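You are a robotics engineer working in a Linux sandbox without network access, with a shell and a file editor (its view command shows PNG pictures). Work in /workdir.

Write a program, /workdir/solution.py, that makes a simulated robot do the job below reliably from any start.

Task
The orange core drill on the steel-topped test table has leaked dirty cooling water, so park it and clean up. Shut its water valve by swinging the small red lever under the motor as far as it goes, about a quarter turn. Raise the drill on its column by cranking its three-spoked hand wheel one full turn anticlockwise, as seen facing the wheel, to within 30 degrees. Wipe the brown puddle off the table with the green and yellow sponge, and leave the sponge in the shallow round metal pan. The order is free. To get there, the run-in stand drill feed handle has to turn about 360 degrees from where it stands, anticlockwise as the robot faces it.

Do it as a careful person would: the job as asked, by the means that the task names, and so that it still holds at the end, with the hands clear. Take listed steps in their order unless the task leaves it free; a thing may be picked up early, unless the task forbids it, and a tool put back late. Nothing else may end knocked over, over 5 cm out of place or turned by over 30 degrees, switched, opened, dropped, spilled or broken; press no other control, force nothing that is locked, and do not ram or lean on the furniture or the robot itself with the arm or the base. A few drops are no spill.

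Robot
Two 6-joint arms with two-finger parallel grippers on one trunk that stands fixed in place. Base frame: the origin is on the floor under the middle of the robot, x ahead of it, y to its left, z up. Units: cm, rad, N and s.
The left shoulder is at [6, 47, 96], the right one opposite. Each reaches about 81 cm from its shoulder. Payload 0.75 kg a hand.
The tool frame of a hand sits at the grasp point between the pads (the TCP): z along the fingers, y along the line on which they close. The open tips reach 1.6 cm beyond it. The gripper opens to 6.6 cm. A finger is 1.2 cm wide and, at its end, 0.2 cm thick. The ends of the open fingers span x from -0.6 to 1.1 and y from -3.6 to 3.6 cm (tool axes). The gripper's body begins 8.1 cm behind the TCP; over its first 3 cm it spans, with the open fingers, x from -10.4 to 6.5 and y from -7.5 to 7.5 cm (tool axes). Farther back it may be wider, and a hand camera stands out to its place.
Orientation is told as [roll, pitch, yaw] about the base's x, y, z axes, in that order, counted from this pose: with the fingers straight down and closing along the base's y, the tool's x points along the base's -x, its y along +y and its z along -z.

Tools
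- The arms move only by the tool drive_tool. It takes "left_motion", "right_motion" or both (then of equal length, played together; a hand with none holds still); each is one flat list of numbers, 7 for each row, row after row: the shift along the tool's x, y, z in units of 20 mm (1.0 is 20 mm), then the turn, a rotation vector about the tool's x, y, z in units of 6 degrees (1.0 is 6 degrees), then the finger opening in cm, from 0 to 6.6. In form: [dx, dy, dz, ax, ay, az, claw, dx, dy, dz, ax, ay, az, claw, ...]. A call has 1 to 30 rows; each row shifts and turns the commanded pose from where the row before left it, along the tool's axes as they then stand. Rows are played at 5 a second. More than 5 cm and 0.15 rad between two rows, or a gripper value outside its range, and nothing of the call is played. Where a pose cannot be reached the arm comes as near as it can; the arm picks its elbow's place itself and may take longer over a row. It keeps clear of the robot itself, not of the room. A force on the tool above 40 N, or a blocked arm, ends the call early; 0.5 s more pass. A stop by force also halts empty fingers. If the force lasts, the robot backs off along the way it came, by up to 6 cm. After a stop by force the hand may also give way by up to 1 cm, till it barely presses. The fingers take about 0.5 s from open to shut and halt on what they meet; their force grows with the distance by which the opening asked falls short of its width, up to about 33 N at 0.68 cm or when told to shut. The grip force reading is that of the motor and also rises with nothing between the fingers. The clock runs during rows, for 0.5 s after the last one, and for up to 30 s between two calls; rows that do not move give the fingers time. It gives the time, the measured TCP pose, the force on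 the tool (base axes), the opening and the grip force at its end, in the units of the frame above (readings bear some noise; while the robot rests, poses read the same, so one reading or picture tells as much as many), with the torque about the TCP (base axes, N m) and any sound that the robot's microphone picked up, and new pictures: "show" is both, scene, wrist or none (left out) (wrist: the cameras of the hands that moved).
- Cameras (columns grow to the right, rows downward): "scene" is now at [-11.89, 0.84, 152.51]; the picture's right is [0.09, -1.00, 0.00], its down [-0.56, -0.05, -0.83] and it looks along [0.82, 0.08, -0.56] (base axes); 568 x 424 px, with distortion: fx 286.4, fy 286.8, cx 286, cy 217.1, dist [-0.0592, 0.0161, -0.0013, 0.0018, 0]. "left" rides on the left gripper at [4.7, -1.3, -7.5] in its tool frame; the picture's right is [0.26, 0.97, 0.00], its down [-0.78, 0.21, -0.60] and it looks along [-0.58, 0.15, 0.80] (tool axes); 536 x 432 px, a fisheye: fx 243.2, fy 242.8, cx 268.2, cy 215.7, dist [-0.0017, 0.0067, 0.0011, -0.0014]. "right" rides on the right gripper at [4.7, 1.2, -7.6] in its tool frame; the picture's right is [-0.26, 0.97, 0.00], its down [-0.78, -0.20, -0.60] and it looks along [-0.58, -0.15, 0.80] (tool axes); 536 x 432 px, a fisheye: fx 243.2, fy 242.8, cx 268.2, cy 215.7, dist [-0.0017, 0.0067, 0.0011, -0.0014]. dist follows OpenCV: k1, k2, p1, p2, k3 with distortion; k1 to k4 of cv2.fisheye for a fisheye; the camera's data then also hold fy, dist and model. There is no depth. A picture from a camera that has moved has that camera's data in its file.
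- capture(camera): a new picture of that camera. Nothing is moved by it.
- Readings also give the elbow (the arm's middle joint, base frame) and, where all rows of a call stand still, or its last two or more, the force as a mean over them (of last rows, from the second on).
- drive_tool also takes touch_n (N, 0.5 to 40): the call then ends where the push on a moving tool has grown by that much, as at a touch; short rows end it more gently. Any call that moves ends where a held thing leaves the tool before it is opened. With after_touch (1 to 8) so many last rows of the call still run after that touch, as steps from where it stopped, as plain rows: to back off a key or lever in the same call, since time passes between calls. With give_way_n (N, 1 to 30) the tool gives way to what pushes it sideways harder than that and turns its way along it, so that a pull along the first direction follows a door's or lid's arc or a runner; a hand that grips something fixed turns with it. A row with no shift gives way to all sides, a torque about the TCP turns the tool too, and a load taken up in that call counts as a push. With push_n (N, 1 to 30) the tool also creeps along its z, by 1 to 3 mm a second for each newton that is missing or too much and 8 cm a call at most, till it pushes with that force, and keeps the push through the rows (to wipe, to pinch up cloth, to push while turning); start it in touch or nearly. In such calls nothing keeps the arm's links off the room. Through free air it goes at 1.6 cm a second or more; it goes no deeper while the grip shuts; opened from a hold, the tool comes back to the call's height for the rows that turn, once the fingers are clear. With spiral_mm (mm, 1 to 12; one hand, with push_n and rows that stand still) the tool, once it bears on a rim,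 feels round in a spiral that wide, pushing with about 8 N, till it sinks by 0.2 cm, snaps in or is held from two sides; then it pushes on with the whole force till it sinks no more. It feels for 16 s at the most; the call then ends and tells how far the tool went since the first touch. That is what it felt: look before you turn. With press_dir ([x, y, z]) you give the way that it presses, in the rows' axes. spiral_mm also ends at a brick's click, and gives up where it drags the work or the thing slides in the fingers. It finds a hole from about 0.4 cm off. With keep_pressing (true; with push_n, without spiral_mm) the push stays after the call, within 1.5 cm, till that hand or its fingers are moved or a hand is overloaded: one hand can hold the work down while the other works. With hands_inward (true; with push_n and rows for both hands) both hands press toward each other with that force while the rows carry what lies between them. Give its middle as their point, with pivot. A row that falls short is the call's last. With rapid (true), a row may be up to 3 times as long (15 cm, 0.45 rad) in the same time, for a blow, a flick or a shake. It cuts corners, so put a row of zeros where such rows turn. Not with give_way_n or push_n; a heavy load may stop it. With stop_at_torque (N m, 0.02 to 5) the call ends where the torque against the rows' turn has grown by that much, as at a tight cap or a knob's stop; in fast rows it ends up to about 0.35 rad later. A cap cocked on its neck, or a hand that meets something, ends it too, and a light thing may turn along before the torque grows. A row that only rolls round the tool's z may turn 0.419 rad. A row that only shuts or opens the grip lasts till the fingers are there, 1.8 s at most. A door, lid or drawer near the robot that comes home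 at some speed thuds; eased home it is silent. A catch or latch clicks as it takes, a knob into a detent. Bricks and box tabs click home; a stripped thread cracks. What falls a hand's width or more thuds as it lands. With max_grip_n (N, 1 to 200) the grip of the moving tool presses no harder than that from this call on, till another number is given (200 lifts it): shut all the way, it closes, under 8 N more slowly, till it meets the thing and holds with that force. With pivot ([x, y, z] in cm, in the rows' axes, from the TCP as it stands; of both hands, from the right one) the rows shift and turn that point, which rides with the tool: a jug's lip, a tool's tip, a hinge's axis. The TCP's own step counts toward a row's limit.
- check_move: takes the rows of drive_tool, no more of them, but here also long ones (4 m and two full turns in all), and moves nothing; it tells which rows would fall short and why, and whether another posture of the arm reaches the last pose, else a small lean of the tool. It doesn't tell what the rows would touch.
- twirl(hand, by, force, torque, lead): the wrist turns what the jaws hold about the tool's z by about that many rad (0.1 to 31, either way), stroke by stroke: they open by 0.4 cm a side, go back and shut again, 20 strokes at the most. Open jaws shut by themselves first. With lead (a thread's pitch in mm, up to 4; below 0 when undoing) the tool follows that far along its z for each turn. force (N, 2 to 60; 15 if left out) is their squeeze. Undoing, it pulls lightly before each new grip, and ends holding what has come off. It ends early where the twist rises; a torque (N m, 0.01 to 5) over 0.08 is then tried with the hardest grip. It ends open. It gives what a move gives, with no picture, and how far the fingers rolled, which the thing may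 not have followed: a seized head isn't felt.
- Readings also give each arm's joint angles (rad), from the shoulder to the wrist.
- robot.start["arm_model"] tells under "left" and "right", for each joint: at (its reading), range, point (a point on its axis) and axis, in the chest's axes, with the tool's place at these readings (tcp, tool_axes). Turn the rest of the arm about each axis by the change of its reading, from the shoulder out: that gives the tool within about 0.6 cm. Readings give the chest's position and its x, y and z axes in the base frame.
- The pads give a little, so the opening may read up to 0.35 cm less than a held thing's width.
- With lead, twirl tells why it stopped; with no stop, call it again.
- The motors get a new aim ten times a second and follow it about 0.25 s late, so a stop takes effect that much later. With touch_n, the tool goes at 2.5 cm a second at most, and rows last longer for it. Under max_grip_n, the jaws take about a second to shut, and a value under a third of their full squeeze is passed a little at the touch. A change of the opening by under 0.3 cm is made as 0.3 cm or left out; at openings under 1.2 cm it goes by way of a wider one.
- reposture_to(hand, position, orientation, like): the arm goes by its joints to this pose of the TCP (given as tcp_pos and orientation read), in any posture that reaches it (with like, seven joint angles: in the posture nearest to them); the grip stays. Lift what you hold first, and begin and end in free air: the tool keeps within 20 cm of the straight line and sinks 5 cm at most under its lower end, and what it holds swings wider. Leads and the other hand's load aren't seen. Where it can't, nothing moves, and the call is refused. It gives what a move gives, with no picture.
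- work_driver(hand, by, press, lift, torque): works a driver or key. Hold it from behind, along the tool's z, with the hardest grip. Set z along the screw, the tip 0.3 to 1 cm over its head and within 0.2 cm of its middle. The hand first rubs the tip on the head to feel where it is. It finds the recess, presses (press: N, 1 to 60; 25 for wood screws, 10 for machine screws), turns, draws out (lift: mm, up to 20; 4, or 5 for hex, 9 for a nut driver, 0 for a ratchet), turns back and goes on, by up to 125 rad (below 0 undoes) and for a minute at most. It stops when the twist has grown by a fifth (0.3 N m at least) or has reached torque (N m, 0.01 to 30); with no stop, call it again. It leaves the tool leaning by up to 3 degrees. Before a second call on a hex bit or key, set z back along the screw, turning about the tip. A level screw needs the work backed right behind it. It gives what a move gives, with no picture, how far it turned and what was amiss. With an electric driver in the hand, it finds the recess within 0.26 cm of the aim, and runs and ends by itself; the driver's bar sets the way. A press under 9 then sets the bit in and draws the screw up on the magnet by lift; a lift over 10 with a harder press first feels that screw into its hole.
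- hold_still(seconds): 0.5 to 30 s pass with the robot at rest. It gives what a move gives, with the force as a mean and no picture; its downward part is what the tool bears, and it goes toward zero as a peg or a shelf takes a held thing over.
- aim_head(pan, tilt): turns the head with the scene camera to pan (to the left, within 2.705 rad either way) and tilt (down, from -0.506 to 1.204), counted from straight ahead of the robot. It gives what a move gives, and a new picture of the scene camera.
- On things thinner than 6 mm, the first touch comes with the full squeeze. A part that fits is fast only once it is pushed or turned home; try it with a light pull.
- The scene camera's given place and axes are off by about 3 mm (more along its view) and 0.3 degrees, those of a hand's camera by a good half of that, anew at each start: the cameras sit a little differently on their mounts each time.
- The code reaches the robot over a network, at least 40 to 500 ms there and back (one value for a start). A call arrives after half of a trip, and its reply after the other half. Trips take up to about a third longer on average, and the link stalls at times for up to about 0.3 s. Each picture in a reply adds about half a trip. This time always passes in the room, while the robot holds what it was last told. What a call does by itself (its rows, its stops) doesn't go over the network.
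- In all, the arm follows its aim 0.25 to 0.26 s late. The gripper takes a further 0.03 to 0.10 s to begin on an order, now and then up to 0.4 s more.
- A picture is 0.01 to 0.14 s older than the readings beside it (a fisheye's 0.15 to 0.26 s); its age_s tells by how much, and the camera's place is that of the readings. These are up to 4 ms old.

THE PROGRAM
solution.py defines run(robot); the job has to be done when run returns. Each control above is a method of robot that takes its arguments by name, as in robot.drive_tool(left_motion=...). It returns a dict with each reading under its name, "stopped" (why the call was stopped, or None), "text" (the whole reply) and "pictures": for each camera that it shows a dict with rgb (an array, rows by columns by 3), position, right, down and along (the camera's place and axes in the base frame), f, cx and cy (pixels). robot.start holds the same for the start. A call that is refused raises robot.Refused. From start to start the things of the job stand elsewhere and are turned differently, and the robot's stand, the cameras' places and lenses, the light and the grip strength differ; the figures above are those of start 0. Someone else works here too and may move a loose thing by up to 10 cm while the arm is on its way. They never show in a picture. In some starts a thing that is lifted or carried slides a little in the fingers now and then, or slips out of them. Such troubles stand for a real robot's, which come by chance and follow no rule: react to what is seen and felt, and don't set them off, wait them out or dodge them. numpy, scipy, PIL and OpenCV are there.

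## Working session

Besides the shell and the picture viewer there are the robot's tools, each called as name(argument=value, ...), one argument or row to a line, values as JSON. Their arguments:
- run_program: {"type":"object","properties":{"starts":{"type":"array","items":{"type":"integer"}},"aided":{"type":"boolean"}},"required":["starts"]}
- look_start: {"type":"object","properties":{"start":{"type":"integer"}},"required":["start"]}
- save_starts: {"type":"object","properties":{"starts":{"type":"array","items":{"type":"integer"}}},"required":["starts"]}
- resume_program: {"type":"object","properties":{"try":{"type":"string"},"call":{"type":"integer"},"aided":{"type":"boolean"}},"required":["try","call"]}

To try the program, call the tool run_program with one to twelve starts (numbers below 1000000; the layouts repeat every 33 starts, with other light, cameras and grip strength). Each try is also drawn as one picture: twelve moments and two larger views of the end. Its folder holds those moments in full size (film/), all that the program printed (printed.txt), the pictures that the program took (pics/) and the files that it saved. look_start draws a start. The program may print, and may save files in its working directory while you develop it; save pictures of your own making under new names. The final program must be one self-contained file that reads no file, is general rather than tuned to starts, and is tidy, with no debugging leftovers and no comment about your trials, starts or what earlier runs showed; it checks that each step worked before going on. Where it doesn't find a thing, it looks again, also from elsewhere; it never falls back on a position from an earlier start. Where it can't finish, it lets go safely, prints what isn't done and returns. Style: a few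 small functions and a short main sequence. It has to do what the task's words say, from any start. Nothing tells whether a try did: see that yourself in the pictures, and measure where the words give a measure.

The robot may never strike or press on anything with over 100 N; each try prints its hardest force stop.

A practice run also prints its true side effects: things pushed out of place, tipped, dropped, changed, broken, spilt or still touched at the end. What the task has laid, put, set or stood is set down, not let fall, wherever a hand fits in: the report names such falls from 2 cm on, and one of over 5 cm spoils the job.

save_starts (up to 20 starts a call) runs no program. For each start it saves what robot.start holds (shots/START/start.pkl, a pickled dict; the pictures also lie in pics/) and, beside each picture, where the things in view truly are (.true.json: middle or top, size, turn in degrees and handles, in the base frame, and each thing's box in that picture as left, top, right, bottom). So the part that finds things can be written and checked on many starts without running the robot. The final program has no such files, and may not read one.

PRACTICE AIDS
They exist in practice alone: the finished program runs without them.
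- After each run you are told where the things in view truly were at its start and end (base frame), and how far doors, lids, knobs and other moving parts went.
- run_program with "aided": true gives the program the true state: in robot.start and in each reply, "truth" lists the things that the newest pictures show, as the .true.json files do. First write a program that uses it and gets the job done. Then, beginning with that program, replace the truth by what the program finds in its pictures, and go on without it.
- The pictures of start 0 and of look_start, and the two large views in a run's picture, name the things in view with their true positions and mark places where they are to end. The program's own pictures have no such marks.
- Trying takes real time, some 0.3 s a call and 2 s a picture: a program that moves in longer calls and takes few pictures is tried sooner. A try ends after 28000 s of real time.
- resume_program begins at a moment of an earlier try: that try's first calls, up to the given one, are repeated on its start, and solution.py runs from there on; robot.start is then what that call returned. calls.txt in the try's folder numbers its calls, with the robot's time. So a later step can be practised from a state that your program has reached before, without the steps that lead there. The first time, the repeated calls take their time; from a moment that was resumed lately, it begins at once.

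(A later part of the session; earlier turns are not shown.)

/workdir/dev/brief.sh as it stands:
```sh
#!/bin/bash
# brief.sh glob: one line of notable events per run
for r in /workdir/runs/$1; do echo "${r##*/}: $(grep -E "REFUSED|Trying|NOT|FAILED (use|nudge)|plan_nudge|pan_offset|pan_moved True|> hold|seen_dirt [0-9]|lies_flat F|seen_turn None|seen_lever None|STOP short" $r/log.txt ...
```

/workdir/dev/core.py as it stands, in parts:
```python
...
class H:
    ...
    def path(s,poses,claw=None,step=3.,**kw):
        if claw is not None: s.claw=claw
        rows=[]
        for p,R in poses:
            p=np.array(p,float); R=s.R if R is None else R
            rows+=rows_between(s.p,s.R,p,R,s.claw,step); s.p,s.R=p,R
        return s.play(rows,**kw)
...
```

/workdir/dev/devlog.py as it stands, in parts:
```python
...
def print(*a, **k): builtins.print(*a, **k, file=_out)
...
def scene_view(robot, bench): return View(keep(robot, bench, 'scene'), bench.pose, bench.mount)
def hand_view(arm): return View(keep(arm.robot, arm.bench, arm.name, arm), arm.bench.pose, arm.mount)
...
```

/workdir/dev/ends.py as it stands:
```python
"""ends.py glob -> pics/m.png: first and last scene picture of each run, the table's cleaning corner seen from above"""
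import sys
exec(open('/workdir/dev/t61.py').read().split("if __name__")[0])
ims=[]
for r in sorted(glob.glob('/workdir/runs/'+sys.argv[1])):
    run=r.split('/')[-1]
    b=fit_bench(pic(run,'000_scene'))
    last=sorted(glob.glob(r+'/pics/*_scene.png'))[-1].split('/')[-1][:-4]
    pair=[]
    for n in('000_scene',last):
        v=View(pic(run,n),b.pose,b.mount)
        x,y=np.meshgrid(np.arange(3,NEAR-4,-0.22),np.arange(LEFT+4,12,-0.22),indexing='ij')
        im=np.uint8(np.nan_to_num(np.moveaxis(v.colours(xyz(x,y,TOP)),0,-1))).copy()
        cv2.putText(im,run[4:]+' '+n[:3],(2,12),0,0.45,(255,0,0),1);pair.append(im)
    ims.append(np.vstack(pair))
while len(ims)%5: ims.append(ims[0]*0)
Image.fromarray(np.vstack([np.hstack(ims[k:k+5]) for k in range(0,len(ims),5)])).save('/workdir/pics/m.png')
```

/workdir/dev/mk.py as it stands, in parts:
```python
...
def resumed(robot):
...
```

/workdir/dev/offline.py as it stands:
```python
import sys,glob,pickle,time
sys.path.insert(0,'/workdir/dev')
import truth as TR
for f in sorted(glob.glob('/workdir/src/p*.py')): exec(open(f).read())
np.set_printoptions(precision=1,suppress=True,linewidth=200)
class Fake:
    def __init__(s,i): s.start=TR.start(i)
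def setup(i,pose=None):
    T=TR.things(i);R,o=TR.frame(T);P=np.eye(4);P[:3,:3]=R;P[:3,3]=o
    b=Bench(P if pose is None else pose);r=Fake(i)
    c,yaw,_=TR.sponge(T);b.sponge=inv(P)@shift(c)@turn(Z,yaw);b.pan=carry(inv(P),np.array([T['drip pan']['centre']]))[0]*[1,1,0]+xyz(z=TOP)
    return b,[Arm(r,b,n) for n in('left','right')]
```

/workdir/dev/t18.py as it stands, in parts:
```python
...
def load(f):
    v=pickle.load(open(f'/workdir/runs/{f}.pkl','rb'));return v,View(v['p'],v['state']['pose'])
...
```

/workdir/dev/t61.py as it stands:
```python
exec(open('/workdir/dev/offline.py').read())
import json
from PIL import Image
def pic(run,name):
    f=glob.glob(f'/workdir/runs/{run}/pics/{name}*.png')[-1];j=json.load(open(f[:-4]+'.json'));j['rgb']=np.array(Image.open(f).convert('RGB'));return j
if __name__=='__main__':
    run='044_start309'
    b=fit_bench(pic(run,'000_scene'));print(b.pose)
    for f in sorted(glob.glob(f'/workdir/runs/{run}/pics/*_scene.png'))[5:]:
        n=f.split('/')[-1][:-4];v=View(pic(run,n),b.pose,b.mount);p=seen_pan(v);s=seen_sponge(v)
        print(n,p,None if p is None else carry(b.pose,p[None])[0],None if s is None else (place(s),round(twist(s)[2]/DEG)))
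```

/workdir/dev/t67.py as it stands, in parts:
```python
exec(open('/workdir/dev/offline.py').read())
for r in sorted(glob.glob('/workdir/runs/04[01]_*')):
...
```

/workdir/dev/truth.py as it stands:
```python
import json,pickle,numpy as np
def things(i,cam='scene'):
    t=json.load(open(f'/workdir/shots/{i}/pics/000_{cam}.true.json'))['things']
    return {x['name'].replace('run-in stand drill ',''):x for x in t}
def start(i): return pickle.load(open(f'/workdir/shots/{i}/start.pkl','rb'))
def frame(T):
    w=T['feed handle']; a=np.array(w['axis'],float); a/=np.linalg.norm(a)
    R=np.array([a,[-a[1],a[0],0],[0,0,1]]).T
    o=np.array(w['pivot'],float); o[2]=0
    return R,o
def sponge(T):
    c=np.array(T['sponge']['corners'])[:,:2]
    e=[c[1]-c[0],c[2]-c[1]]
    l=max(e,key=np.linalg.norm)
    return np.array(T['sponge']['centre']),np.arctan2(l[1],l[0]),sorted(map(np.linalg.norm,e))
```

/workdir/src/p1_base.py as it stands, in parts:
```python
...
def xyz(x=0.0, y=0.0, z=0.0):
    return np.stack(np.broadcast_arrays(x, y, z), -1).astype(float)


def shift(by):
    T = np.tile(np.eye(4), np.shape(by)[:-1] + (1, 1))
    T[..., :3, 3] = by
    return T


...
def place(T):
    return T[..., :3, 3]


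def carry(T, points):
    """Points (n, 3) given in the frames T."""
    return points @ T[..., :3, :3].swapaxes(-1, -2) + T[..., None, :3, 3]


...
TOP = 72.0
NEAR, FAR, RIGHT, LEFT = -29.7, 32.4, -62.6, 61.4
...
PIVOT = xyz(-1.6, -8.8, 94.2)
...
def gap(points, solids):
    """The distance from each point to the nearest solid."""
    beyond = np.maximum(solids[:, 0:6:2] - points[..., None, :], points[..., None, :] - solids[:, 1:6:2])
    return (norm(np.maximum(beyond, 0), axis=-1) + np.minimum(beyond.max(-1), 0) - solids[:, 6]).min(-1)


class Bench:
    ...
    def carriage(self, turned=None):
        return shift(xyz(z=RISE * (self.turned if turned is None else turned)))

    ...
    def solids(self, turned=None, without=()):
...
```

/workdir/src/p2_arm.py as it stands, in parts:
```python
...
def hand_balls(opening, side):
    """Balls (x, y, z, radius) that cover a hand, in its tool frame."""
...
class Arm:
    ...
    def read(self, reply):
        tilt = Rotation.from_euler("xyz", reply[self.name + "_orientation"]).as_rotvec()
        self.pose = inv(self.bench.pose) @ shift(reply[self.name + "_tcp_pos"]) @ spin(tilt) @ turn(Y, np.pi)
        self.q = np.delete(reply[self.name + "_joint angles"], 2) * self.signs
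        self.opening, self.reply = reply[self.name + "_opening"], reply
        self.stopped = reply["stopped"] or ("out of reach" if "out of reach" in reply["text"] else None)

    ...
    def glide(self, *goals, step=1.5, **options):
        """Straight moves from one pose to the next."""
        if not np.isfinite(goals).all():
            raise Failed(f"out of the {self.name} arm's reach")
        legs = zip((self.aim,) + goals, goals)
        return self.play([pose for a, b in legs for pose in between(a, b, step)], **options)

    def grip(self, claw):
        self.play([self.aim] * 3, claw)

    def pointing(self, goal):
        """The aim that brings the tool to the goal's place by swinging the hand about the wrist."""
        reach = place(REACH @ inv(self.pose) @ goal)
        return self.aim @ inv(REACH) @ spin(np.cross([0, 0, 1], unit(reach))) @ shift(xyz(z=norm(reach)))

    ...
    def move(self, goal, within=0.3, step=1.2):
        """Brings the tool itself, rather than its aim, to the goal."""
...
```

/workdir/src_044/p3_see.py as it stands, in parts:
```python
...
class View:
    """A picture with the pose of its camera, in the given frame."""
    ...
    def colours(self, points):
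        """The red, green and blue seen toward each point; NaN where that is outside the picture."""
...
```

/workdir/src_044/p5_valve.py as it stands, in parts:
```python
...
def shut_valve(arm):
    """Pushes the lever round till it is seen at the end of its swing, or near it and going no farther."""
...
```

run_program(
  starts=[309,270,400,401,403,404,405,406],
)

```text
start 309: the program ran to its end; ended at 226 s after 134 calls; force stops 0; side effects: none; picture: runs/049_start309/film.png
truly, at the start (base frame, cm): run-in stand drill water valve middle [68.3, -32.5, 92.1], turned to 80.0 degrees (shut 0.0, open 80.0); run-in stand drill feed handle middle [61.2, -24.2, 108.5], turned to 0.1 degrees (shut 0.0, open 360.0); sponge middle [61.5, 28.3, 73.6]; drip pan middle [46.5, 28.0, 73.5], turned -90.0 degrees; run-in stand drill carriage middle [70.0, -31.3, 110.5], slid to -0.0 (shut 0.0, open 26.0)
truly, at the end (base frame, cm): run-in stand drill water valve middle [68.3, -30.9, 103.1], turned to 0.0 degrees (shut 0.0, open 80.0); run-in stand drill feed handle middle [61.2, -24.2, 117.3], turned to -360.7 degrees (shut 0.0, open 360.0); sponge middle [47.2, 27.9, 73.9]; drip pan middle [47.1, 28.4, 73.5], turned -88.0 degrees; run-in stand drill carriage middle [70.0, -31.3, 119.3], slid to 8.81 (shut 0.0, open 26.0); run-in stand drill spindle middle [70.0, -38.0, 96.8], turned to 0.0 degrees (shut 0.0, open 360.0)
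truly, parts that move: run-in stand drill water valve turns from 0 (shut) to 80 (open) degrees: 80 at the start, -0 to 80 on the way, 0 at the end; run-in stand drill feed handle turns from 0 (shut) to 360 (open) degrees: 0.1 at the start, -361.7 to 1.1 on the way, -360.7 at the end; run-in stand drill carriage slides from 0 (shut) to 260 (open) mm: -0 at the start, -0.3 to 88.4 on the way, 88.1 at the end; run-in stand drill switch turns from -25 (shut) to 25 (open) degrees: -25 at the start, -25 to -25 on the way, -25 at the end; run-in stand drill carriage lock turns from 0 (shut) to 180 (open) degrees: 0 at the start, 0 to 0 on the way, -0 at the end; run-in stand drill spindle turns from 0 (shut) to 360 (open) degrees: 0 at the start, 0 to 0 on the way, 0 at the end; run-in stand power switch turns from 0 (shut) to 90 (open) degrees: 0 at the start, 0 to 0 on the way, 0 at the end; run-in stand volts dial turns from 0 (shut) to 180 (open) degrees: 0 at the start, 0 to 0 on the way, 0 at the end

start 270: the program ran to its end; ended at 279 s after 165 calls; force stops 4, the hardest at 61 N; side effects: none; picture: runs/049_start270/film.png
truly, at the start (base frame, cm): run-in stand drill water valve middle [25.3, -71.3, 92.1], turned to 80.0 degrees (shut 0.0, open 80.0); run-in stand drill feed handle middle [26.2, -60.4, 108.5], turned to 0.1 degrees (shut 0.0, open 360.0); sponge middle [61.3, -22.1, 73.6]; drip pan middle [52.7, -13.1, 73.5], turned -135.0 degrees; run-in stand drill carriage lock middle [40.0, -59.0, 109.0], turned to 0.0 degrees (shut 0.0, open 180.0); run-in stand drill carriage middle [27.4, -71.6, 110.5], slid to -0.0 (shut 0.0, open 26.0); run-in stand drill plug middle [55.7, -50.1, 86.0], turned -135.0 degrees; run-in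 stand drill cord middle [46.6, -67.5, 84.8]; run-in stand drill spindle middle [22.6, -76.4, 88.0], turned to 0.0 degrees (shut 0.0, open 360.0)
truly, at the end (base frame, cm): run-in stand drill water valve middle [26.5, -70.2, 102.8], turned to 4.1 degrees (shut 0.0, open 80.0); run-in stand drill feed handle middle [26.2, -60.4, 117.1], turned to -353.2 degrees (shut 0.0, open 360.0); sponge middle [50.6, -19.7, 73.9]; drip pan middle [50.3, -19.9, 73.5], turned -134.0 degrees; run-in stand drill carriage lock middle [40.0, -59.0, 117.6], turned to -0.0 degrees (shut 0.0, open 180.0); run-in stand drill carriage middle [27.4, -71.6, 119.2], slid to 8.63 (shut 0.0, open 26.0); run-in stand drill spindle middle [22.6, -76.4, 96.7], turned to 0.0 degrees (shut 0.0, open 360.0)
truly, parts that move: run-in stand drill water valve turns from 0 (shut) to 80 (open) degrees: 80 at the start, 4.1 to 80 on the way, 4.1 at the end; run-in stand drill feed handle turns from 0 (shut) to 360 (open) degrees: 0.1 at the start, -354.3 to 0.1 on the way, -353.2 at the end; run-in stand drill carriage lock turns from 0 (shut) to 180 (open) degrees: 0 at the start, 0 to 0 on the way, -0 at the end; run-in stand drill carriage slides from 0 (shut) to 260 (open) mm: -0 at the start, -0 to 86.6 on the way, 86.3 at the end; run-in stand drill spindle turns from 0 (shut) to 360 (open) degrees: 0 at the start, 0 to 0 on the way, 0 at the end; run-in stand volts dial turns from 0 (shut) to 180 (open) degrees: 0 at the start, 0 to 0 on the way, 0 at the end; run-in stand drill switch turns from -25 (shut) to 25 (open) degrees: -25 at the start, -25 to -25 on the way, -25 at the end; run-in stand power switch turns from 0 (shut) to 90 (open) degrees: 0 at the start, 0 to 0 on the way, 0 at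 the end

start 400: the program ran to its end; ended at 248 s after 160 calls; force stops 0; side effects: none; picture: runs/049_start400/film.png
truly, at the start (base frame, cm): run-in stand drill water valve middle [73.3, -32.5, 92.1], turned to 80.0 degrees (shut 0.0, open 80.0); run-in stand drill feed handle middle [66.2, -24.2, 108.5], turned to 0.1 degrees (shut 0.0, open 360.0); sponge middle [70.1, 21.2, 73.6]; drip pan middle [51.5, 28.0, 73.5], turned -90.0 degrees
truly, at the end (base frame, cm): run-in stand drill water valve middle [73.3, -30.9, 102.8], turned to 0.0 degrees (shut 0.0, open 80.0); run-in stand drill feed handle middle [66.2, -24.2, 117.0], turned to -349.7 degrees (shut 0.0, open 360.0); sponge middle [51.9, 27.3, 73.9]; drip pan middle [52.2, 27.5, 73.5], turned -85.0 degrees
truly, parts that move: run-in stand drill water valve turns from 0 (shut) to 80 (open) degrees: 80 at the start, -0 to 80 on the way, 0 at the end; run-in stand drill feed handle turns from 0 (shut) to 360 (open) degrees: 0.1 at the start, -350.7 to 0.8 on the way, -349.7 at the end; run-in stand drill carriage slides from 0 (shut) to 260 (open) mm: -0 at the start, -0.2 to 85.7 on the way, 85.4 at the end; run-in stand drill switch turns from -25 (shut) to 25 (open) degrees: -25 at the start, -25 to -25 on the way, -25 at the end; run-in stand drill carriage lock turns from 0 (shut) to 180 (open) degrees: 0 at the start, 0 to 0 on the way, -0 at the end; run-in stand drill spindle turns from 0 (shut) to 360 (open) degrees: 0 at the start, 0 to 0 on the way, 0 at the end; run-in stand power switch turns from 0 (shut) to 90 (open) degrees: 0 at the start, 0 to 0 on the way, 0 at the end; run-in stand volts dial turns from 0 (shut) to 180 (open) degrees: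 0 at the start, 0 to 0 on the way, 0 at the end

start 401: the program ran to its end; ended at 238 s after 172 calls; force stops 0; side effects: none; picture: runs/049_start401/film.png
truly, at the start (base frame, cm): run-in stand drill water valve middle [73.3, -32.5, 92.1], turned to 80.0 degrees (shut 0.0, open 80.0); run-in stand drill feed handle middle [66.2, -24.2, 108.5], turned to 0.1 degrees (shut 0.0, open 360.0); sponge middle [65.7, 28.7, 73.6]; drip pan middle [51.5, 28.0, 73.5], turned -90.0 degrees
truly, at the end (base frame, cm): run-in stand drill water valve middle [73.3, -30.9, 103.0], turned to 0.0 degrees (shut 0.0, open 80.0); run-in stand drill feed handle middle [66.2, -24.2, 117.2], turned to -355.7 degrees (shut 0.0, open 360.0); sponge middle [51.7, 27.8, 73.9]; drip pan middle [51.2, 28.3, 73.5], turned -90.0 degrees
truly, parts that move: run-in stand drill water valve turns from 0 (shut) to 80 (open) degrees: 80 at the start, -0 to 80 on the way, 0 at the end; run-in stand drill feed handle turns from 0 (shut) to 360 (open) degrees: 0.1 at the start, -356.8 to 1.3 on the way, -355.7 at the end; run-in stand drill switch turns from -25 (shut) to 25 (open) degrees: -25 at the start, -25 to -25 on the way, -25 at the end; run-in stand drill carriage slides from 0 (shut) to 260 (open) mm: -0 at the start, -0.3 to 87.2 on the way, 86.9 at the end; run-in stand drill carriage lock turns from 0 (shut) to 180 (open) degrees: 0 at the start, 0 to 0 on the way, -0 at the end; run-in stand drill spindle turns from 0 (shut) to 360 (open) degrees: 0 at the start, 0 to 0 on the way, 0 at the end; run-in stand volts dial turns from 0 (shut) to 180 (open) degrees: 0 at the start, 0 to 0 on the way, 0 at the end; run-in stand power switch turns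 from 0 (shut) to 90 (open) degrees: 0 at the start, 0 to 0 on the way, 0 at the end

start 403: the program ran to its end; ended at 384 s after 244 calls; force stops 1, the hardest at 40 N; side effects: none; picture: runs/049_start403/film.png
truly, at the start (base frame, cm): run-in stand drill water valve middle [73.3, -32.5, 92.1], turned to 80.0 degrees (shut 0.0, open 80.0); run-in stand drill feed handle middle [66.2, -24.2, 108.5], turned to 0.1 degrees (shut 0.0, open 360.0); sponge middle [69.7, 30.9, 73.6]; drip pan middle [55.3, 28.3, 73.5], turned 90.0 degrees
truly, at the end (base frame, cm): run-in stand drill water valve middle [73.3, -30.9, 102.8], turned to 0.0 degrees (shut 0.0, open 80.0); run-in stand drill feed handle middle [66.2, -24.2, 117.0], turned to -349.1 degrees (shut 0.0, open 360.0); sponge middle [54.8, 29.2, 73.9]; drip pan middle [54.4, 28.7, 73.5], turned 91.0 degrees
truly, parts that move: run-in stand drill water valve turns from 0 (shut) to 80 (open) degrees: 80 at the start, -0 to 80 on the way, 0 at the end; run-in stand drill feed handle turns from 0 (shut) to 360 (open) degrees: 0.1 at the start, -349.9 to 1.9 on the way, -349.1 at the end; run-in stand drill carriage slides from 0 (shut) to 260 (open) mm: -0 at the start, -0.5 to 85.5 on the way, 85.3 at the end; run-in stand drill switch turns from -25 (shut) to 25 (open) degrees: -25 at the start, -25 to -25 on the way, -25 at the end; run-in stand drill carriage lock turns from 0 (shut) to 180 (open) degrees: 0 at the start, 0 to 0 on the way, -0 at the end; run-in stand drill spindle turns from 0 (shut) to 360 (open) degrees: 0 at the start, 0 to 0 on the way, 0 at the end; run-in stand volts dial turns from 0 (shut) to 180 (open) degrees: 0 at the start, 0 to 0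 on the way, 0 at the end; run-in stand power switch turns from 0 (shut) to 90 (open) degrees: 0 at the start, 0 to 0 on the way, 0 at the end

start 404: the program ran to its end; ended at 248 s after 139 calls; force stops 1, the hardest at 40 N; side effects: none; picture: runs/049_start404/film.png
truly, at the start (base frame, cm): run-in stand drill water valve middle [73.3, -32.5, 92.1], turned to 80.0 degrees (shut 0.0, open 80.0); run-in stand drill feed handle middle [66.2, -24.2, 108.5], turned to 0.1 degrees (shut 0.0, open 360.0); sponge middle [65.5, 25.1, 73.6]; drip pan middle [51.0, 30.8, 73.5], turned 103.0 degrees
truly, at the end (base frame, cm): run-in stand drill water valve middle [73.3, -30.9, 103.0], turned to 0.0 degrees (shut 0.0, open 80.0); run-in stand drill feed handle middle [66.2, -24.2, 117.2], turned to -354.2 degrees (shut 0.0, open 360.0); sponge middle [51.6, 30.0, 73.9]; drip pan middle [51.9, 30.3, 73.5], turned 104.0 degrees
truly, parts that move: run-in stand drill water valve turns from 0 (shut) to 80 (open) degrees: 80 at the start, -0 to 80 on the way, 0 at the end; run-in stand drill feed handle turns from 0 (shut) to 360 (open) degrees: 0.1 at the start, -355 to 0.3 on the way, -354.2 at the end; run-in stand drill switch turns from -25 (shut) to 25 (open) degrees: -25 at the start, -25 to -25 on the way, -25 at the end; run-in stand drill carriage slides from 0 (shut) to 260 (open) mm: -0 at the start, -0.1 to 86.7 on the way, 86.5 at the end; run-in stand drill carriage lock turns from 0 (shut) to 180 (open) degrees: 0 at the start, 0 to 0 on the way, -0 at the end; run-in stand drill spindle turns from 0 (shut) to 360 (open) degrees: 0 at the start, 0 to 0 on the way, 0 at the end; run-in stand volts dial turns from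 0 (shut) to 180 (open) degrees: 0 at the start, 0 to 0 on the way, 0 at the end; run-in stand power switch turns from 0 (shut) to 90 (open) degrees: 0 at the start, 0 to 0 on the way, 0 at the end

start 405: the program ran to its end; ended at 261 s after 165 calls; force stops 1, the hardest at 40 N; side effects: none; picture: runs/049_start405/film.png
truly, at the start (base frame, cm): run-in stand drill water valve middle [73.3, -37.5, 92.1], turned to 80.0 degrees (shut 0.0, open 80.0); run-in stand drill feed handle middle [66.2, -29.2, 108.5], turned to 0.1 degrees (shut 0.0, open 360.0); sponge middle [71.5, 24.6, 73.6]; drip pan middle [57.4, 23.4, 73.5], turned 178.0 degrees
truly, at the end (base frame, cm): run-in stand drill water valve middle [73.3, -35.9, 103.0], turned to 0.0 degrees (shut 0.0, open 80.0); run-in stand drill feed handle middle [66.2, -29.2, 117.2], turned to -356.2 degrees (shut 0.0, open 360.0); sponge middle [56.9, 23.7, 73.9]; drip pan middle [56.4, 23.6, 73.5], turned 180.0 degrees
truly, parts that move: run-in stand drill water valve turns from 0 (shut) to 80 (open) degrees: 80 at the start, -0 to 80 on the way, 0 at the end; run-in stand drill feed handle turns from 0 (shut) to 360 (open) degrees: 0.1 at the start, -357 to 0.3 on the way, -356.2 at the end; run-in stand drill switch turns from -25 (shut) to 25 (open) degrees: -25 at the start, -25 to -25 on the way, -25 at the end; run-in stand drill carriage slides from 0 (shut) to 260 (open) mm: -0 at the start, -0.1 to 87.2 on the way, 87 at the end; run-in stand drill carriage lock turns from 0 (shut) to 180 (open) degrees: 0 at the start, 0 to 0 on the way, -0 at the end; run-in stand drill spindle turns from 0 (shut) to 360 (open) degrees: 0 at the start, 0 to 0 on the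 way, 0 at the end; run-in stand volts dial turns from 0 (shut) to 180 (open) degrees: 0 at the start, 0 to 0 on the way, 0 at the end; run-in stand power switch turns from 0 (shut) to 90 (open) degrees: 0 at the start, 0 to 0 on the way, 0 at the end

start 406: the program ran to its end; ended at 218 s after 142 calls; force stops 0; side effects: none; picture: runs/049_start406/film.png
truly, at the start (base frame, cm): run-in stand drill water valve middle [73.3, -37.5, 92.1], turned to 80.0 degrees (shut 0.0, open 80.0); run-in stand drill feed handle middle [66.2, -29.2, 108.5], turned to 0.1 degrees (shut 0.0, open 360.0); sponge middle [66.4, 26.2, 73.6]; drip pan middle [51.8, 26.7, 73.5], turned -92.0 degrees
truly, at the end (base frame, cm): run-in stand drill water valve middle [73.3, -35.9, 103.1], turned to 0.0 degrees (shut 0.0, open 80.0); run-in stand drill feed handle middle [66.2, -29.2, 117.3], turned to -360.5 degrees (shut 0.0, open 360.0); sponge middle [50.7, 26.1, 73.9]; drip pan middle [51.7, 26.2, 73.5], turned -89.0 degrees
truly, parts that move: run-in stand drill water valve turns from 0 (shut) to 80 (open) degrees: 80 at the start, -0 to 80 on the way, 0 at the end; run-in stand drill feed handle turns from 0 (shut) to 360 (open) degrees: 0.1 at the start, -361.3 to 1.2 on the way, -360.5 at the end; run-in stand drill carriage slides from 0 (shut) to 260 (open) mm: -0 at the start, -0.3 to 88.3 on the way, 88.1 at the end; run-in stand drill carriage lock turns from 0 (shut) to 180 (open) degrees: 0 at the start, 0 to 0 on the way, -0 at the end; run-in stand drill switch turns from -25 (shut) to 25 (open) degrees: -25 at the start, -25 to -25 on the way, -25 at the end; run-in stand drill spindle turns from 0 (shut) to 360 (open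) degrees: 0 at the start, 0 to 0 on the way, 0 at the end; run-in stand volts dial turns from 0 (shut) to 180 (open) degrees: 0 at the start, 0 to 0 on the way, 0 at the end; run-in stand power switch turns from 0 (shut) to 90 (open) degrees: 0 at the start, 0 to 0 on the way, 0 at the end
```

```bash
cd /workdir; dev/brief.sh '049*'; python3 dev/ends.py '049_*'; grep -A1 -E "seen_lever" runs/049_start270/log.txt | grep -E "seen_lever" | tr '\n' ' '; cat runs/049_start270/printed.txt
```

```text
049_start270: REFUSED;REFUSED;REFUSED;hold 0.37;pan_moved True;pan [-0.2 -0.5 0. ];
049_start309: short(push_lever);hold 0.47;pan [ 0. -1.2 -0. ];pan [ 0. 0. -0.];
049_start400: hold -0.72;nudge;hold 0.36;pan [ 0.2 -0.5 -0. ];lies_flat False;
049_start401: hold 0.30;nudge;hold 0.61; FAILED use_sponge a finger caught on the sponge's edge;hold 0.61;pan [-1. -2.5 0. ];pan [-0.5 -1.5 -0. ];pan [0.2 1.2 0. ];pan [0. 0. 0.];
049_start403: hold -0.72;nudge;hold 0.38; FAILED use_sponge a finger caught on the sponge's edge;hold 0.42;hold -0.01;nudge;hold 0.27;pan [-0.2 0.5 0. ];dirt 264;pan [-0.8 0.2 -0. ];dirt 337;pan [-0.8 0.5 0. ];dirt 138;
049_start404: hold -0.72;nudge;hold 0.65;pan [-0.2 -0.5 0. ];
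049_start405: hold -0.72;nudge;hold 0.19;nudge;hold 0.22;pan [-0.2 0.2 0. ];
049_start406: hold 0.46;pan [ 0.2 -0.2 -0. ];lies_flat False;
   > seen_lever [0.5 3.3 1. ] 5.7    > seen_lever [ 0.  -0.5 -0.3] 6.3    > seen_lever [-0.9 -0.4 -0. ] 85.6 
```

View /workdir/pics/m.png

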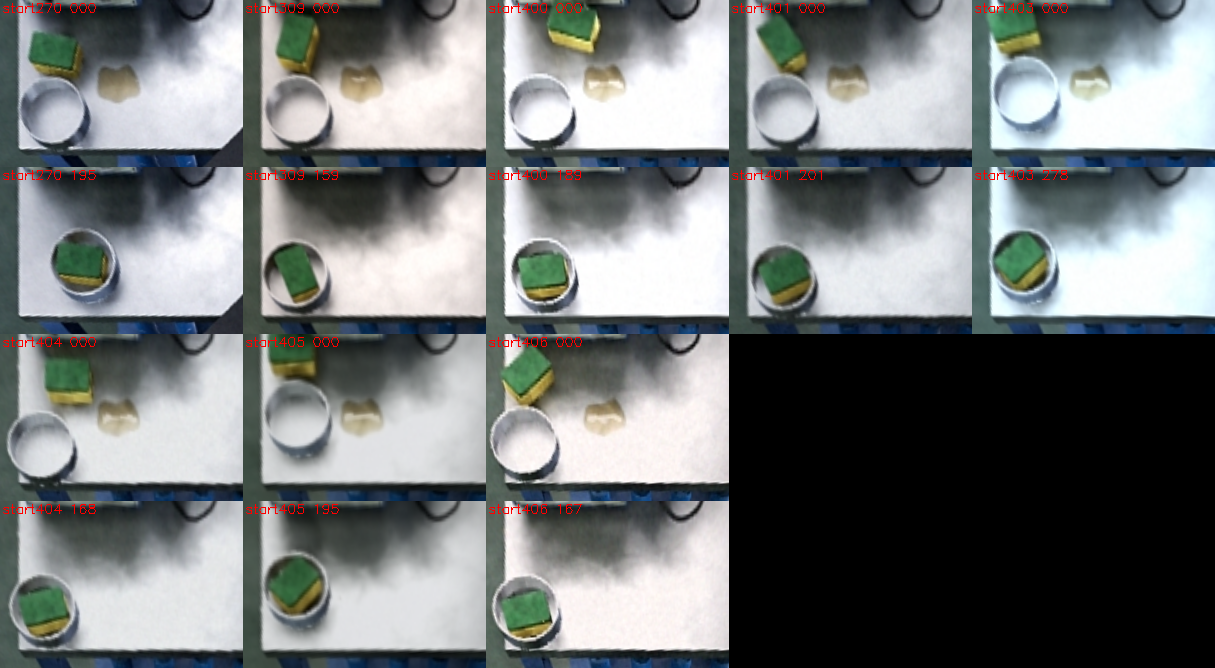

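```bash
cd /workdir; grep -E "lever|valve" runs/049_start270/log.txt | tail -22 | cut -c1-170; echo; grep -E "^   >|view|FAILED" runs/049_start403/log.txt | sed -n '/plan_nudge/,$p' | grep -vE "sink|fit_sp" | cut -c1-90 | tail -42; cat dev/vf.py | head -20
```

```text
137.3 r travel<shut_valve< n1 [-26.9 -56.5 136. ] lag [-0.3  0.1  0.9] F [ -1  14 -13] op 6.6 [-131   -1   63    7   39   -6] valve None 
139.0 r travel<shut_valve< n1 [-13.7 -48.2 104.4] lag [0.2 0.2 0.1] F [ 0 -1  4] op 6.6 [-124    6   93   34   61   -2] valve None 
140.6 r travel<shut_valve< n1 [ -6.9 -25.4  93.7] lag [0.2 0.2 0.2] F [-1 -2  3] op 6.6 [-116   13  125   61   83    1] valve None 
146.3 r travel<shut_valve< n1 [ -7.2 -12.   97.6] lag [0.  0.2 0.2] F [ 0 -4  6] op 6.6 [-109   19  155   89  105    4] valve None 
147.4 r travel<shut_valve< n1 [ -6.6 -11.2  97.2] lag [ 0.1  0.1 -0.1] F [-1 -1  7] op 6.6 [-106   21  156   90  105    4] valve None 
148.5 r move<shut_valve<ca n2 [ -5.7 -10.7  97.4] lag [-0.1  0.2  0.6] F [  1  -5 -14] op 6.6 [-103   20  156   94  105    5] valve None 
      view 8 right hand_view<shut_valve<carry_out valve None
   > seen_lever [0.5 3.3 1. ] 5.7
150.2 r move<shut_valve<ca n3 [-5.4 -7.4 98.7] lag [0.1 0.3 0.3] F [  3  -6 -15] op 6.6 [-95  15 161 101 105   4] valve None 
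      view 9 right hand_view<shut_valve<carry_out valve None
   > seen_lever [ 0.  -0.5 -0.3] 6.3
152.4 r grip<push_lever<sh n3 [-5.5 -7.4 98.7] lag [0.1 0.3 0.4] F [  3  -5 -16] op 0.0 [-95  15 161 101 105   4] valve None 
153.7 r move<push_lever<sh n3 [-2.9 -8.9 98.2] lag [ 0.2 -0.1 -0. ] F [-5  4  8] op 0.0 [-92  18 155 104 104   6] valve None 
155.1 r move<push_lever<sh n3 [-0.9 -8.  98.5] lag [0.1 0.  0.9] F [ -4   2 -14] op 0.0 [-86  17 154 111 102   9] valve None 
159.9 r push_lever<shut_va n21 [ -0.8  -3.1 101.1] lag [-0.2  1.   3.2] F [-1  1 -2] op 0.0 [-76  14 153 113 105  14] valve None STOP 21 : F at 48 N 
161.2 r push_lever<shut_va n3 [ -1.   -3.8 100.4] lag [ 0.  -0.1  0.4] F [ -2   2 -12] op 0.0 [-79  14 153 110 103  10] valve None 
162.8 r push_lever<shut_va n4 [-4.5 -6.9 99.4] lag [-0.1 -0.1 -0.2] F [ 3 -2  8] op 0.0 [-92  17 153  95 107   5] valve None 
164.5 r grip<push_lever<sh n3 [-5.  -6.4 99.3] lag [ 0.4 -0.6 -0.1] F [-10   0   1] op 6.5 [-92  17 154  94 107   4] valve None 
166.5 r move<shut_valve<ca n6 [-4.9 -8.4 98.3] lag [-0.1 -0.  -0.3] F [ 3 -3  2] op 6.6 [-96  17 159 102 105   3] valve None 
      view 10 right hand_view<shut_valve<carry_out valve None
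   > seen_lever [-0.9 -0.4 -0. ] 85.6
Done: shut the water valve.

   > hold 0.27 end 180 tilt 25
      view 24 left hand_view<approach<take<use_sponge<clean_up 
   > seen_sponge [-8.1 49.  73.3] -23
      view 30 scene scene_view<pan_moved<wipe<use_sponge 
   > seen_pan [-19.2  53.2  72. ]
   > pan_moved False
      view 31 scene scene_view<pan_moved<over_pan<use_sponge 
   > seen_pan [-19.5  53.2  72. ]
   > pan_moved False
      view 32 left hand_view<over_pan<use_sponge<clean_up<carry_out 
   > pan_offset [-0.2  0.5  0. ]
      view 33 scene scene_view<seen_dirt<use_sponge<clean_up 
   > seen_dirt 264 [-18.8  37.7  72. ]
      view 34 scene scene_view<pan_moved<wipe<use_sponge 
   > seen_pan [-19.2  53.2  72. ]
   > pan_moved False
      view 35 scene scene_view<pan_moved<over_pan<use_sponge 
   > seen_pan [-19.5  53.2  72. ]
   > pan_moved False
      view 36 left hand_view<over_pan<use_sponge<clean_up<carry_out 
   > pan_offset [-0.8  0.2 -0. ]
      view 37 scene scene_view<seen_dirt<use_sponge<clean_up 
   > seen_dirt 337 [-18.9  38.3  72. ]
      view 38 scene scene_view<pan_moved<wipe<use_sponge 
   > seen_pan [-19.2  53.2  72. ]
   > pan_moved False
      view 39 scene scene_view<pan_moved<over_pan<use_sponge 
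   > seen_pan [-19.5  53.2  72. ]
   > pan_moved False
      view 40 left hand_view<over_pan<use_sponge<clean_up<carry_out 
   > pan_offset [-0.8  0.5  0. ]
      view 41 scene scene_view<seen_dirt<use_sponge<clean_up 
   > seen_dirt 138 [-18.8  37.1  72. ]
      view 42 left hand_view<lies_flat<lay<use_sponge 
   > lies_flat True
      view 43 scene scene_view<lookouts<survey<clean_up<carry_out 
   > seen_sponge [-19.6  53.9  73.6] -46
   > seen_pan [-20.1  53.5  72. ]
      view 44 scene scene_view<seen_dirt<clean_up<carry_out 
   > seen_dirt None
      view 45 scene scene_view<raise_drill<carry_out 
   > seen_turn 350.5
"""vf.py cols run:view,view ... -> pics/m.png (whole saved views)"""
import sys,pickle,numpy as np,cv2
from PIL import Image
cols=int(sys.argv[1]);ims=[]
for a in sys.argv[2:]:
    run,vs=a.split(':')
    for k in vs.split(','):
        p=pickle.load(open(f'/workdir/runs/{run}/view_{int(k):03d}.pkl','rb'))['p']
        im=cv2.resize(p['rgb'],(536,432)).copy()
        cv2.putText(im,f'{run} {k}',(2,424),0,0.45,(255,0,0),1);ims.append(im)
while len(ims)%cols: ims.append(ims[0]*0)
Image.fromarray(np.vstack([np.hstack(ims[k:k+cols]) for k in range(0,len(ims),cols)])).save('/workdir/pics/m.png')
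```

```bash
cd /workdir; cat > dev/top.py <<'E'
"""top.py cols run:view,view... -> pics/m.png (dev views seen from above, stains marked)"""
exec(open('/workdir/dev/offline.py').read())
from PIL import Image
cols=int(sys.argv[1]);ims=[]
for a in sys.argv[2:]:
    run,vs=a.split(':')
    for k in vs.split(','):
        d=pickle.load(open(f'/workdir/runs/{run}/view_{int(k):03d}.pkl','rb'));s=d['state']
        v=View(d['p'],s['pose'],s['mount'] if d['mount'] is None else d['mount'])
        x,y=np.meshgrid(np.arange(3,NEAR-4,-0.16),np.arange(LEFT+4,26,-0.16),indexing='ij')
        im=np.uint8(np.nan_to_num(np.moveaxis(v.colours(xyz(x,y,TOP)),0,-1))).copy()
        cv2.putText(im,run[4:]+' '+k,(2,12),0,0.45,(255,0,0),1);ims.append(im)
while len(ims)%cols: ims.append(ims[0]*0)
Image.fromarray(np.vstack([np.hstack(ims[k:k+cols]) for k in range(0,len(ims),cols)])).save('/workdir/pics/m.png')
E
python3 dev/top.py 5 049_start403:30,33,37,41,43; python3 dev/vf.py 2 049_start270:9,10 && mv pics/m.png pics/m2.png;  python3 dev/top.py 5 049_start403:30,33,37,41,43; sed -n '/view 30/,/view 31/p' runs/049_start403/log.txt | cut -c1-150
```

```text
      view 30 scene scene_view<pan_moved<wipe<use_sponge 
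   > seen_pan [-19.2  53.2  72. ]
   > pan_moved False
271.8 l move<wipe<use_spon n7 [-19.1  36.   74.6] lag [ 0.3 -0.2  0.2] F [-10   8  10] op 3.7 [-36  53  71   5  32 -10]  
273.0 l wipe<use_sponge    n2 [-18.7  35.7  74.1] lag [ 0.   0.2 -0.7] F [-14  10  17] op 3.8 [-36  54  70   5  31 -10]  
275.4 l wipe<use_sponge    n8 [-13.3  40.6  73.9] lag [ 0.4  1.4 -0.6] F [-19   4  11] op 3.8 [-29  58  62  -2  34   3]  
276.4 l wipe<use_sponge    n1 [-12.8  41.3  74. ] lag [ 0.4  1.2 -0.6] F [-18   4  11] op 3.8 [-28  58  62  -3  35   4]  
278.8 l wipe<use_sponge    n8 [-16.   35.7  74. ] lag [-1.  -0.8 -0.7] F [-11  14  11] op 3.8 [-35  58  61   5  35  -9]  
279.9 l wipe<use_sponge    n2 [-17.8  36.   73.8] lag [-0.9 -0.1 -0.5] F [19 -9  7] op 3.8 [-36  55  68   5  31 -10]  
282.4 l wipe<use_sponge    n8 [-13.3  40.9  73.8] lag [ 0.3  1.1 -0.5] F [-18   6  12] op 3.8 [-28  58  62  -2  34   3]  
283.3 l wipe<use_sponge    n1 [-12.8  41.4  73.8] lag [ 0.4  1.1 -0.5] F [-18   4  12] op 3.8 [-28  58  62  -3  35   4]  
285.7 l wipe<use_sponge    n8 [-15.9  35.8  73.9] lag [-1.1 -0.9 -0.6] F [-12  14  11] op 3.8 [-35  58  61   5  35  -8]  
288.2 l move<ferry<over_pa n8 [-16.9  35.1  78.1] lag [ 0.8 -0.8  3.7] F [ 0  1 -8] op 3.7 [-36  54  60   3  42  -7]  
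289.4 l move<ferry<over_pa n2 [-15.8  36.   79.7] lag [ 0.6 -0.5  3.3] F [ 22 -15  -7] op 3.7 [-34  52  61   3  42  -7]  
291.1 l move<ferry<over_pa n4 [-16.8  40.   79.8] lag [ 0.6 -0.3  3. ] F [ 17 -12  -7] op 3.7 [-31  46  73  -2  36   5]  
292.7 l move<ferry<over_pa n4 [-17.9  44.3  79.7] lag [ 0.7 -0.3  2.6] F [18 -9 -6] op 3.7 [-26  41  83 -11  32  21]  
294.3 l move<ferry<over_pa n4 [-18.9  48.4  79.6] lag [ 0.7 -0.1  2.4] F [16 -6 -7] op 3.7 [-21  38  90 -19  30  39]  
295.9 l move<ferry<over_pa n4 [-19.7  52.8  79.6] lag [ 0.5 -0.2  2.2] F [14 -5 -8] op 3.7 [-15  35  95 -27  31  56]  
      view 31 scene scene_view<pan_moved<over_pan<use_sponge 
```

View /workdir/pics/m.png

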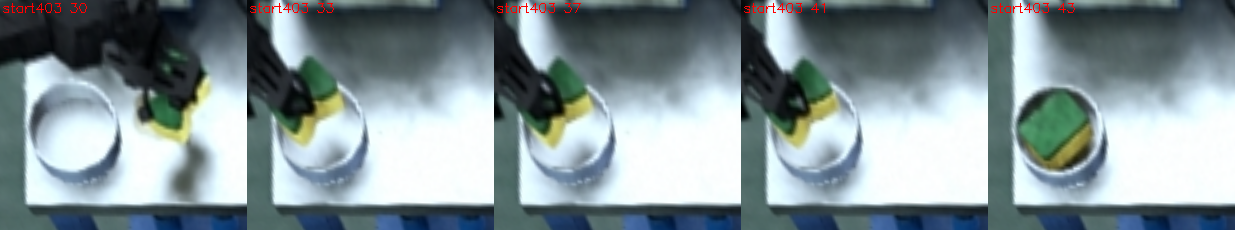

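View /workdir/pics/m2.png

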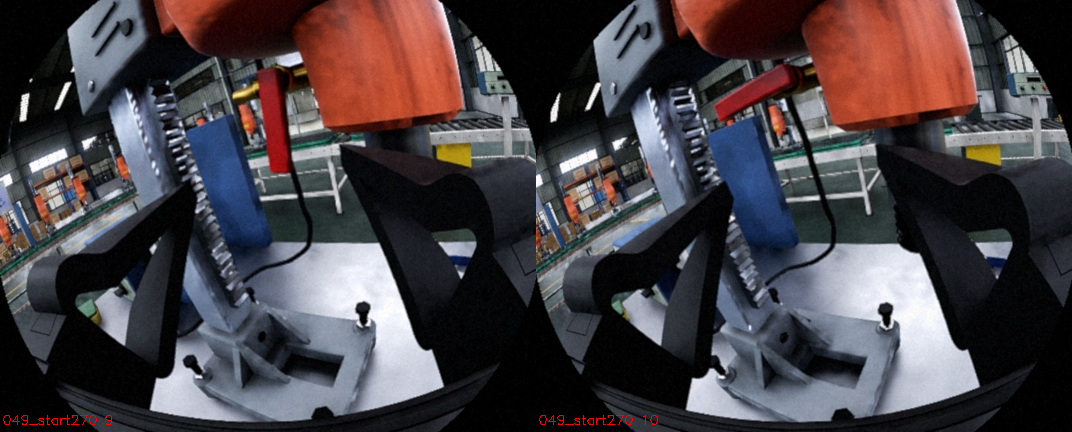

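```bash
cd /workdir; cat > dev/t69.py <<'E'
exec(open('/workdir/dev/offline.py').read())
for r in sorted(glob.glob('/workdir/runs/04[19]_*')):
    L=pickle.load(open(r+'/log.pkl','rb'));i=int(r.split('start')[1])%33
    W=[e for e in L if e['who'].startswith('push_lever')]
    if not W: continue
    b,arms=setup(i,W[0]['bench'])
    for e in W[:1]:
        for n,v in e['state'].items(): setattr(b,n,v)
        a=arms[e['h']=='right'];S=b.solids();out=[]
        for T in(e['pose'],e['aim']):
            h=hand_balls(0,a.side);h=h[h[:,Z]<-2];p=carry(T,h[:,:3])
            g=np.array([gap(p,S[k:k+1])-h[:,3] for k in range(len(S))]);k,j=np.unravel_index(g.argmin(),g.shape);out.append('%.1f s%d h%s'%(g.min(),k,h[j,:3]))
        piv=PIVOT+place(b.carriage())
        print(r[-12:],place(e['pose'])-piv,'lag',place(e['aim'])-place(e['pose']),'z',e['pose'][:3,Z],'x',e['pose'][:3,X],out,'STOP' if e['r']['stopped'] else '')
E
python3 dev/t69.py; grep -c . runs/049_start270/calls.txt; awk '$2>152 && $2<167' runs/049_start270/calls.txt
```

```text
041_start105 [ 1.   5.1 -2.1] lag [-0.   1.9  2.8] z [0.8 0.6 0.1] x [-0.  -0.1  1. ] ['0.1 s7 h[ -8.    0.  -10.7]', '-1.3 s13 h[ 0.   5.8 -9.8]'] STOP
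041_start138 [ 0.4  2.3 -4.3] lag [0.4 4.7 5.5] z [0.8 0.5 0. ] x [ 0.  -0.1  1. ] ['0.6 s7 h[ -8.    0.  -10.7]', '-1.3 s13 h[ 0.   5.8 -9.8]'] STOP
041_start171 [ 0.1  5.3 -1.6] lag [-0.2  1.   3. ] z [0.7 0.6 0.3] x [-0.3 -0.2  0.9] ['0.8 s13 h[ 0.   5.8 -9.8]', '-0.9 s13 h[ 0.   5.8 -9.8]'] STOP
/041_start51 [ 0.8  4.2 -1.9] lag [-0.   0.3  2.4] z [0.9 0.3 0.2] x [-0.2 -0.   1. ] ['3.2 s13 h[ 0.2  1.6 -4.5]', '2.1 s34 h[ 4.7  1.3 -8.3]'] 
/041_start53 [ 1.2  1.4 -1.5] lag [-0.3  0.1  3. ] z [1.  0.2 0.2] x [-0.2 -0.   1. ] ['1.2 s13 h[ 0.2  1.2 -2.8]', '1.0 s13 h[ 0.2  1.6 -4.5]'] 
/041_start72 [ 0.5  2.1 -3.9] lag [-0.1  5.1  5.4] z [0.8 0.5 0.3] x [-0.2 -0.1  1. ] ['1.7 s13 h[ 0.2  1.6 -4.5]', '-1.0 s13 h[ 0.   5.8 -9.8]'] STOP
/041_start86 [ 1.2  1.2 -3.1] lag [-0.2  0.6  3.8] z [1.  0.2 0.2] x [-0.2  0.   1. ] ['1.4 s13 h[ 0.2  1.2 -2.8]', '1.1 s13 h[ 0.2  1.6 -4.5]'] 
/041_start94 [ 0.8  4.  -1.8] lag [0.2 0.4 2.7] z [1.  0.  0.2] x [-0.2  0.   1. ] ['3.5 s8 h[ 0.2 -1.6 -4.5]', '3.1 s10 h[ 0.2  1.2 -2.8]'] 
049_start270 [ 0.8  5.7 -1.8] lag [-0.2  1.   3.2] z [0.7 0.6 0.3] x [-0.2 -0.2  0.9] ['0.5 s14 h[ 0.   5.8 -9.8]', '-1.5 s13 h[ 0.   5.8 -9.8]'] STOP
049_start309 [ 0.8  1.8 -3.3] lag [0.  1.1 4.3] z [1.  0.2 0.1] x [-0.1 -0.   1. ] ['2.0 s13 h[ 0.2  1.2 -2.8]', '2.0 s13 h[ 0.2  1.6 -4.5]'] 
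049_start400 [ 0.2  4.1 -1.2] lag [-0.2  0.4  3.1] z [0.9 0.  0.4] x [-0.4  0.1  0.9] ['3.7 s8 h[ 0.2 -1.6 -4.5]', '2.7 s10 h[ 0.2  1.2 -2.8]'] 
049_start401 [ 0.7  2.9 -1.5] lag [-0.1  0.3  3.3] z [1.  0.2 0.2] x [-0.2 -0.   1. ] ['2.5 s13 h[ 0.2  1.6 -4.5]', '0.7 s34 h[ 4.7  1.3 -8.3]'] 
049_start403 [ 1.8  5.3 -1.7] lag [-0.2  0.3  2.9] z [0.9 0.  0.4] x [-0.4  0.1  0.9] ['1.9 s8 h[ 0.2 -1.6 -4.5]', '1.7 s8 h[ 0.2 -1.6 -4.5]'] 
049_start404 [ 0.3  3.4 -1.5] lag [-0.1  0.1  3.2] z [ 1.  -0.   0.2] x [-0.2  0.   1. ] ['3.5 s34 h[ 4.7  1.3 -8.3]', '1.4 s33 h[ 4.7  1.3 -8.3]'] 
049_start405 [ 2.1  3.7 -2.4] lag [-0.   0.1  2.8] z [1.  0.  0.2] x [-0.2  0.   1. ] ['3.4 s13 h[ 0.2  1.6 -4.5]', '2.7 s10 h[ 4.7  1.3 -8.3]'] 
049_start406 [ 0.7  1.8 -1.7] lag [-0.   0.2  2.7] z [ 1.  -0.   0.2] x [-0.2  0.   1. ] ['2.4 s13 h[ 0.2  1.2 -2.8]', '2.4 s13 h[ 0.2  1.2 -2.8]'] 
162
76 152.4 s drive_tool
77 153.7 s drive_tool
78 155.1 s drive_tool
79 159.9 s drive_tool
80 161.2 s drive_tool
81 162.8 s drive_tool
82 164.5 s drive_tool
83 166.5 s drive_tool
84 166.7 s capture
```

```bash
cd /workdir; awk '$2>145 && $2<153' runs/049_start270/calls.txt; cat > dev/e25.py <<'E'
def push_lever(arm, path):
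    arm.grip(0)
    arm.move(path[0] @ shift(xyz(z=-2.5)), 0.4)
    if arm.move(path[0], 0.45):
        swing = [arm.pointing(pose) for pose in path[1:]]
        for pose in swing:
            arm.glide(pose, step=0.6)
        hand_view(arm)
        arm.robot.aim_head(pan=-1.0, tilt=0.7); scene_view(arm.robot, arm.bench)
    raise SystemExit
def run(robot):
    bench, arms = resumed(robot)
    try: shut_valve(arms[1])
    except SystemExit: pass
E
python3 dev/mk.py e25.py 049_start270 71
```

```text
70 146.3 s drive_tool
71 147.4 s reposture_to
72 148.5 s drive_tool
73 148.7 s capture
74 150.2 s drive_tool
75 150.5 s capture
76 152.4 s drive_tool
```

resume_program(
  try="049_start270",
  call=71,
  aided=true,
)

```text
start 270: the program ran to its end; ended at 169 s after 19 calls; force stops 6, the hardest at 57 N; side effects: sponge was laid on the spill, not wiped over it; picture: runs/050_start270/film.png
truly, at the start (base frame, cm): run-in stand drill water valve middle [25.3, -71.3, 92.1], turned to 80.0 degrees (shut 0.0, open 80.0); run-in stand drill feed handle middle [26.2, -60.4, 108.5], turned to 0.1 degrees (shut 0.0, open 360.0); sponge middle [61.3, -22.1, 73.6]; drip pan middle [52.7, -13.1, 73.5], turned -135.0 degrees; run-in stand drill carriage lock middle [40.0, -59.0, 109.0], turned to 0.0 degrees (shut 0.0, open 180.0); run-in stand drill carriage middle [27.4, -71.6, 110.5], slid to -0.0 (shut 0.0, open 26.0); run-in stand drill plug middle [55.7, -50.1, 86.0], turned -135.0 degrees; run-in stand drill cord middle [46.6, -67.5, 84.8]; run-in stand drill spindle middle [22.6, -76.4, 88.0], turned to 0.0 degrees (shut 0.0, open 360.0)
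truly, at the end (base frame, cm): run-in stand drill water valve middle [26.5, -70.2, 102.8], turned to 0.5 degrees (shut 0.0, open 80.0); run-in stand drill feed handle middle [26.2, -60.4, 117.0], turned to -347.1 degrees (shut 0.0, open 360.0); sponge middle [61.3, -22.1, 73.6]; drip pan middle [52.7, -13.1, 73.5], turned -135.0 degrees; run-in stand drill spindle middle [22.6, -76.4, 96.5], turned to 0.0 degrees (shut 0.0, open 360.0); run-in stand drill carriage middle [27.4, -71.6, 119.0], slid to 8.48 (shut 0.0, open 26.0); run-in stand drill cord middle [45.0, -67.2, 89.7]; run-in stand drill carriage lock middle [40.0, -59.0, 117.5], turned to -0.0 degrees (shut 0.0, open 180.0); run-in stand drill switch middle [31.2, -68.2, 131.8], turned to -25.0 degrees (shut -25.0, open 25.0); run-in stand drill plug middle [55.7, -50.1, 86.0], turned -135.0 degrees
truly, parts that move: run-in stand drill water valve turns from 0 (shut) to 80 (open) degrees: 80 at the start, 0.5 to 80 on the way, 0.5 at the end; run-in stand drill feed handle turns from 0 (shut) to 360 (open) degrees: 0.1 at the start, -348.4 to 0.1 on the way, -347.1 at the end; run-in stand drill carriage lock turns from 0 (shut) to 180 (open) degrees: 0 at the start, 0 to 0 on the way, -0 at the end; run-in stand drill carriage slides from 0 (shut) to 260 (open) mm: -0 at the start, -0 to 85.1 on the way, 84.8 at the end; run-in stand drill spindle turns from 0 (shut) to 360 (open) degrees: 0 at the start, 0 to 0 on the way, 0 at the end; run-in stand volts dial turns from 0 (shut) to 180 (open) degrees: 0 at the start, 0 to 0 on the way, 0 at the end; run-in stand drill switch turns from -25 (shut) to 25 (open) degrees: -25 at the start, -25 to -25 on the way, -25 at the end
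```

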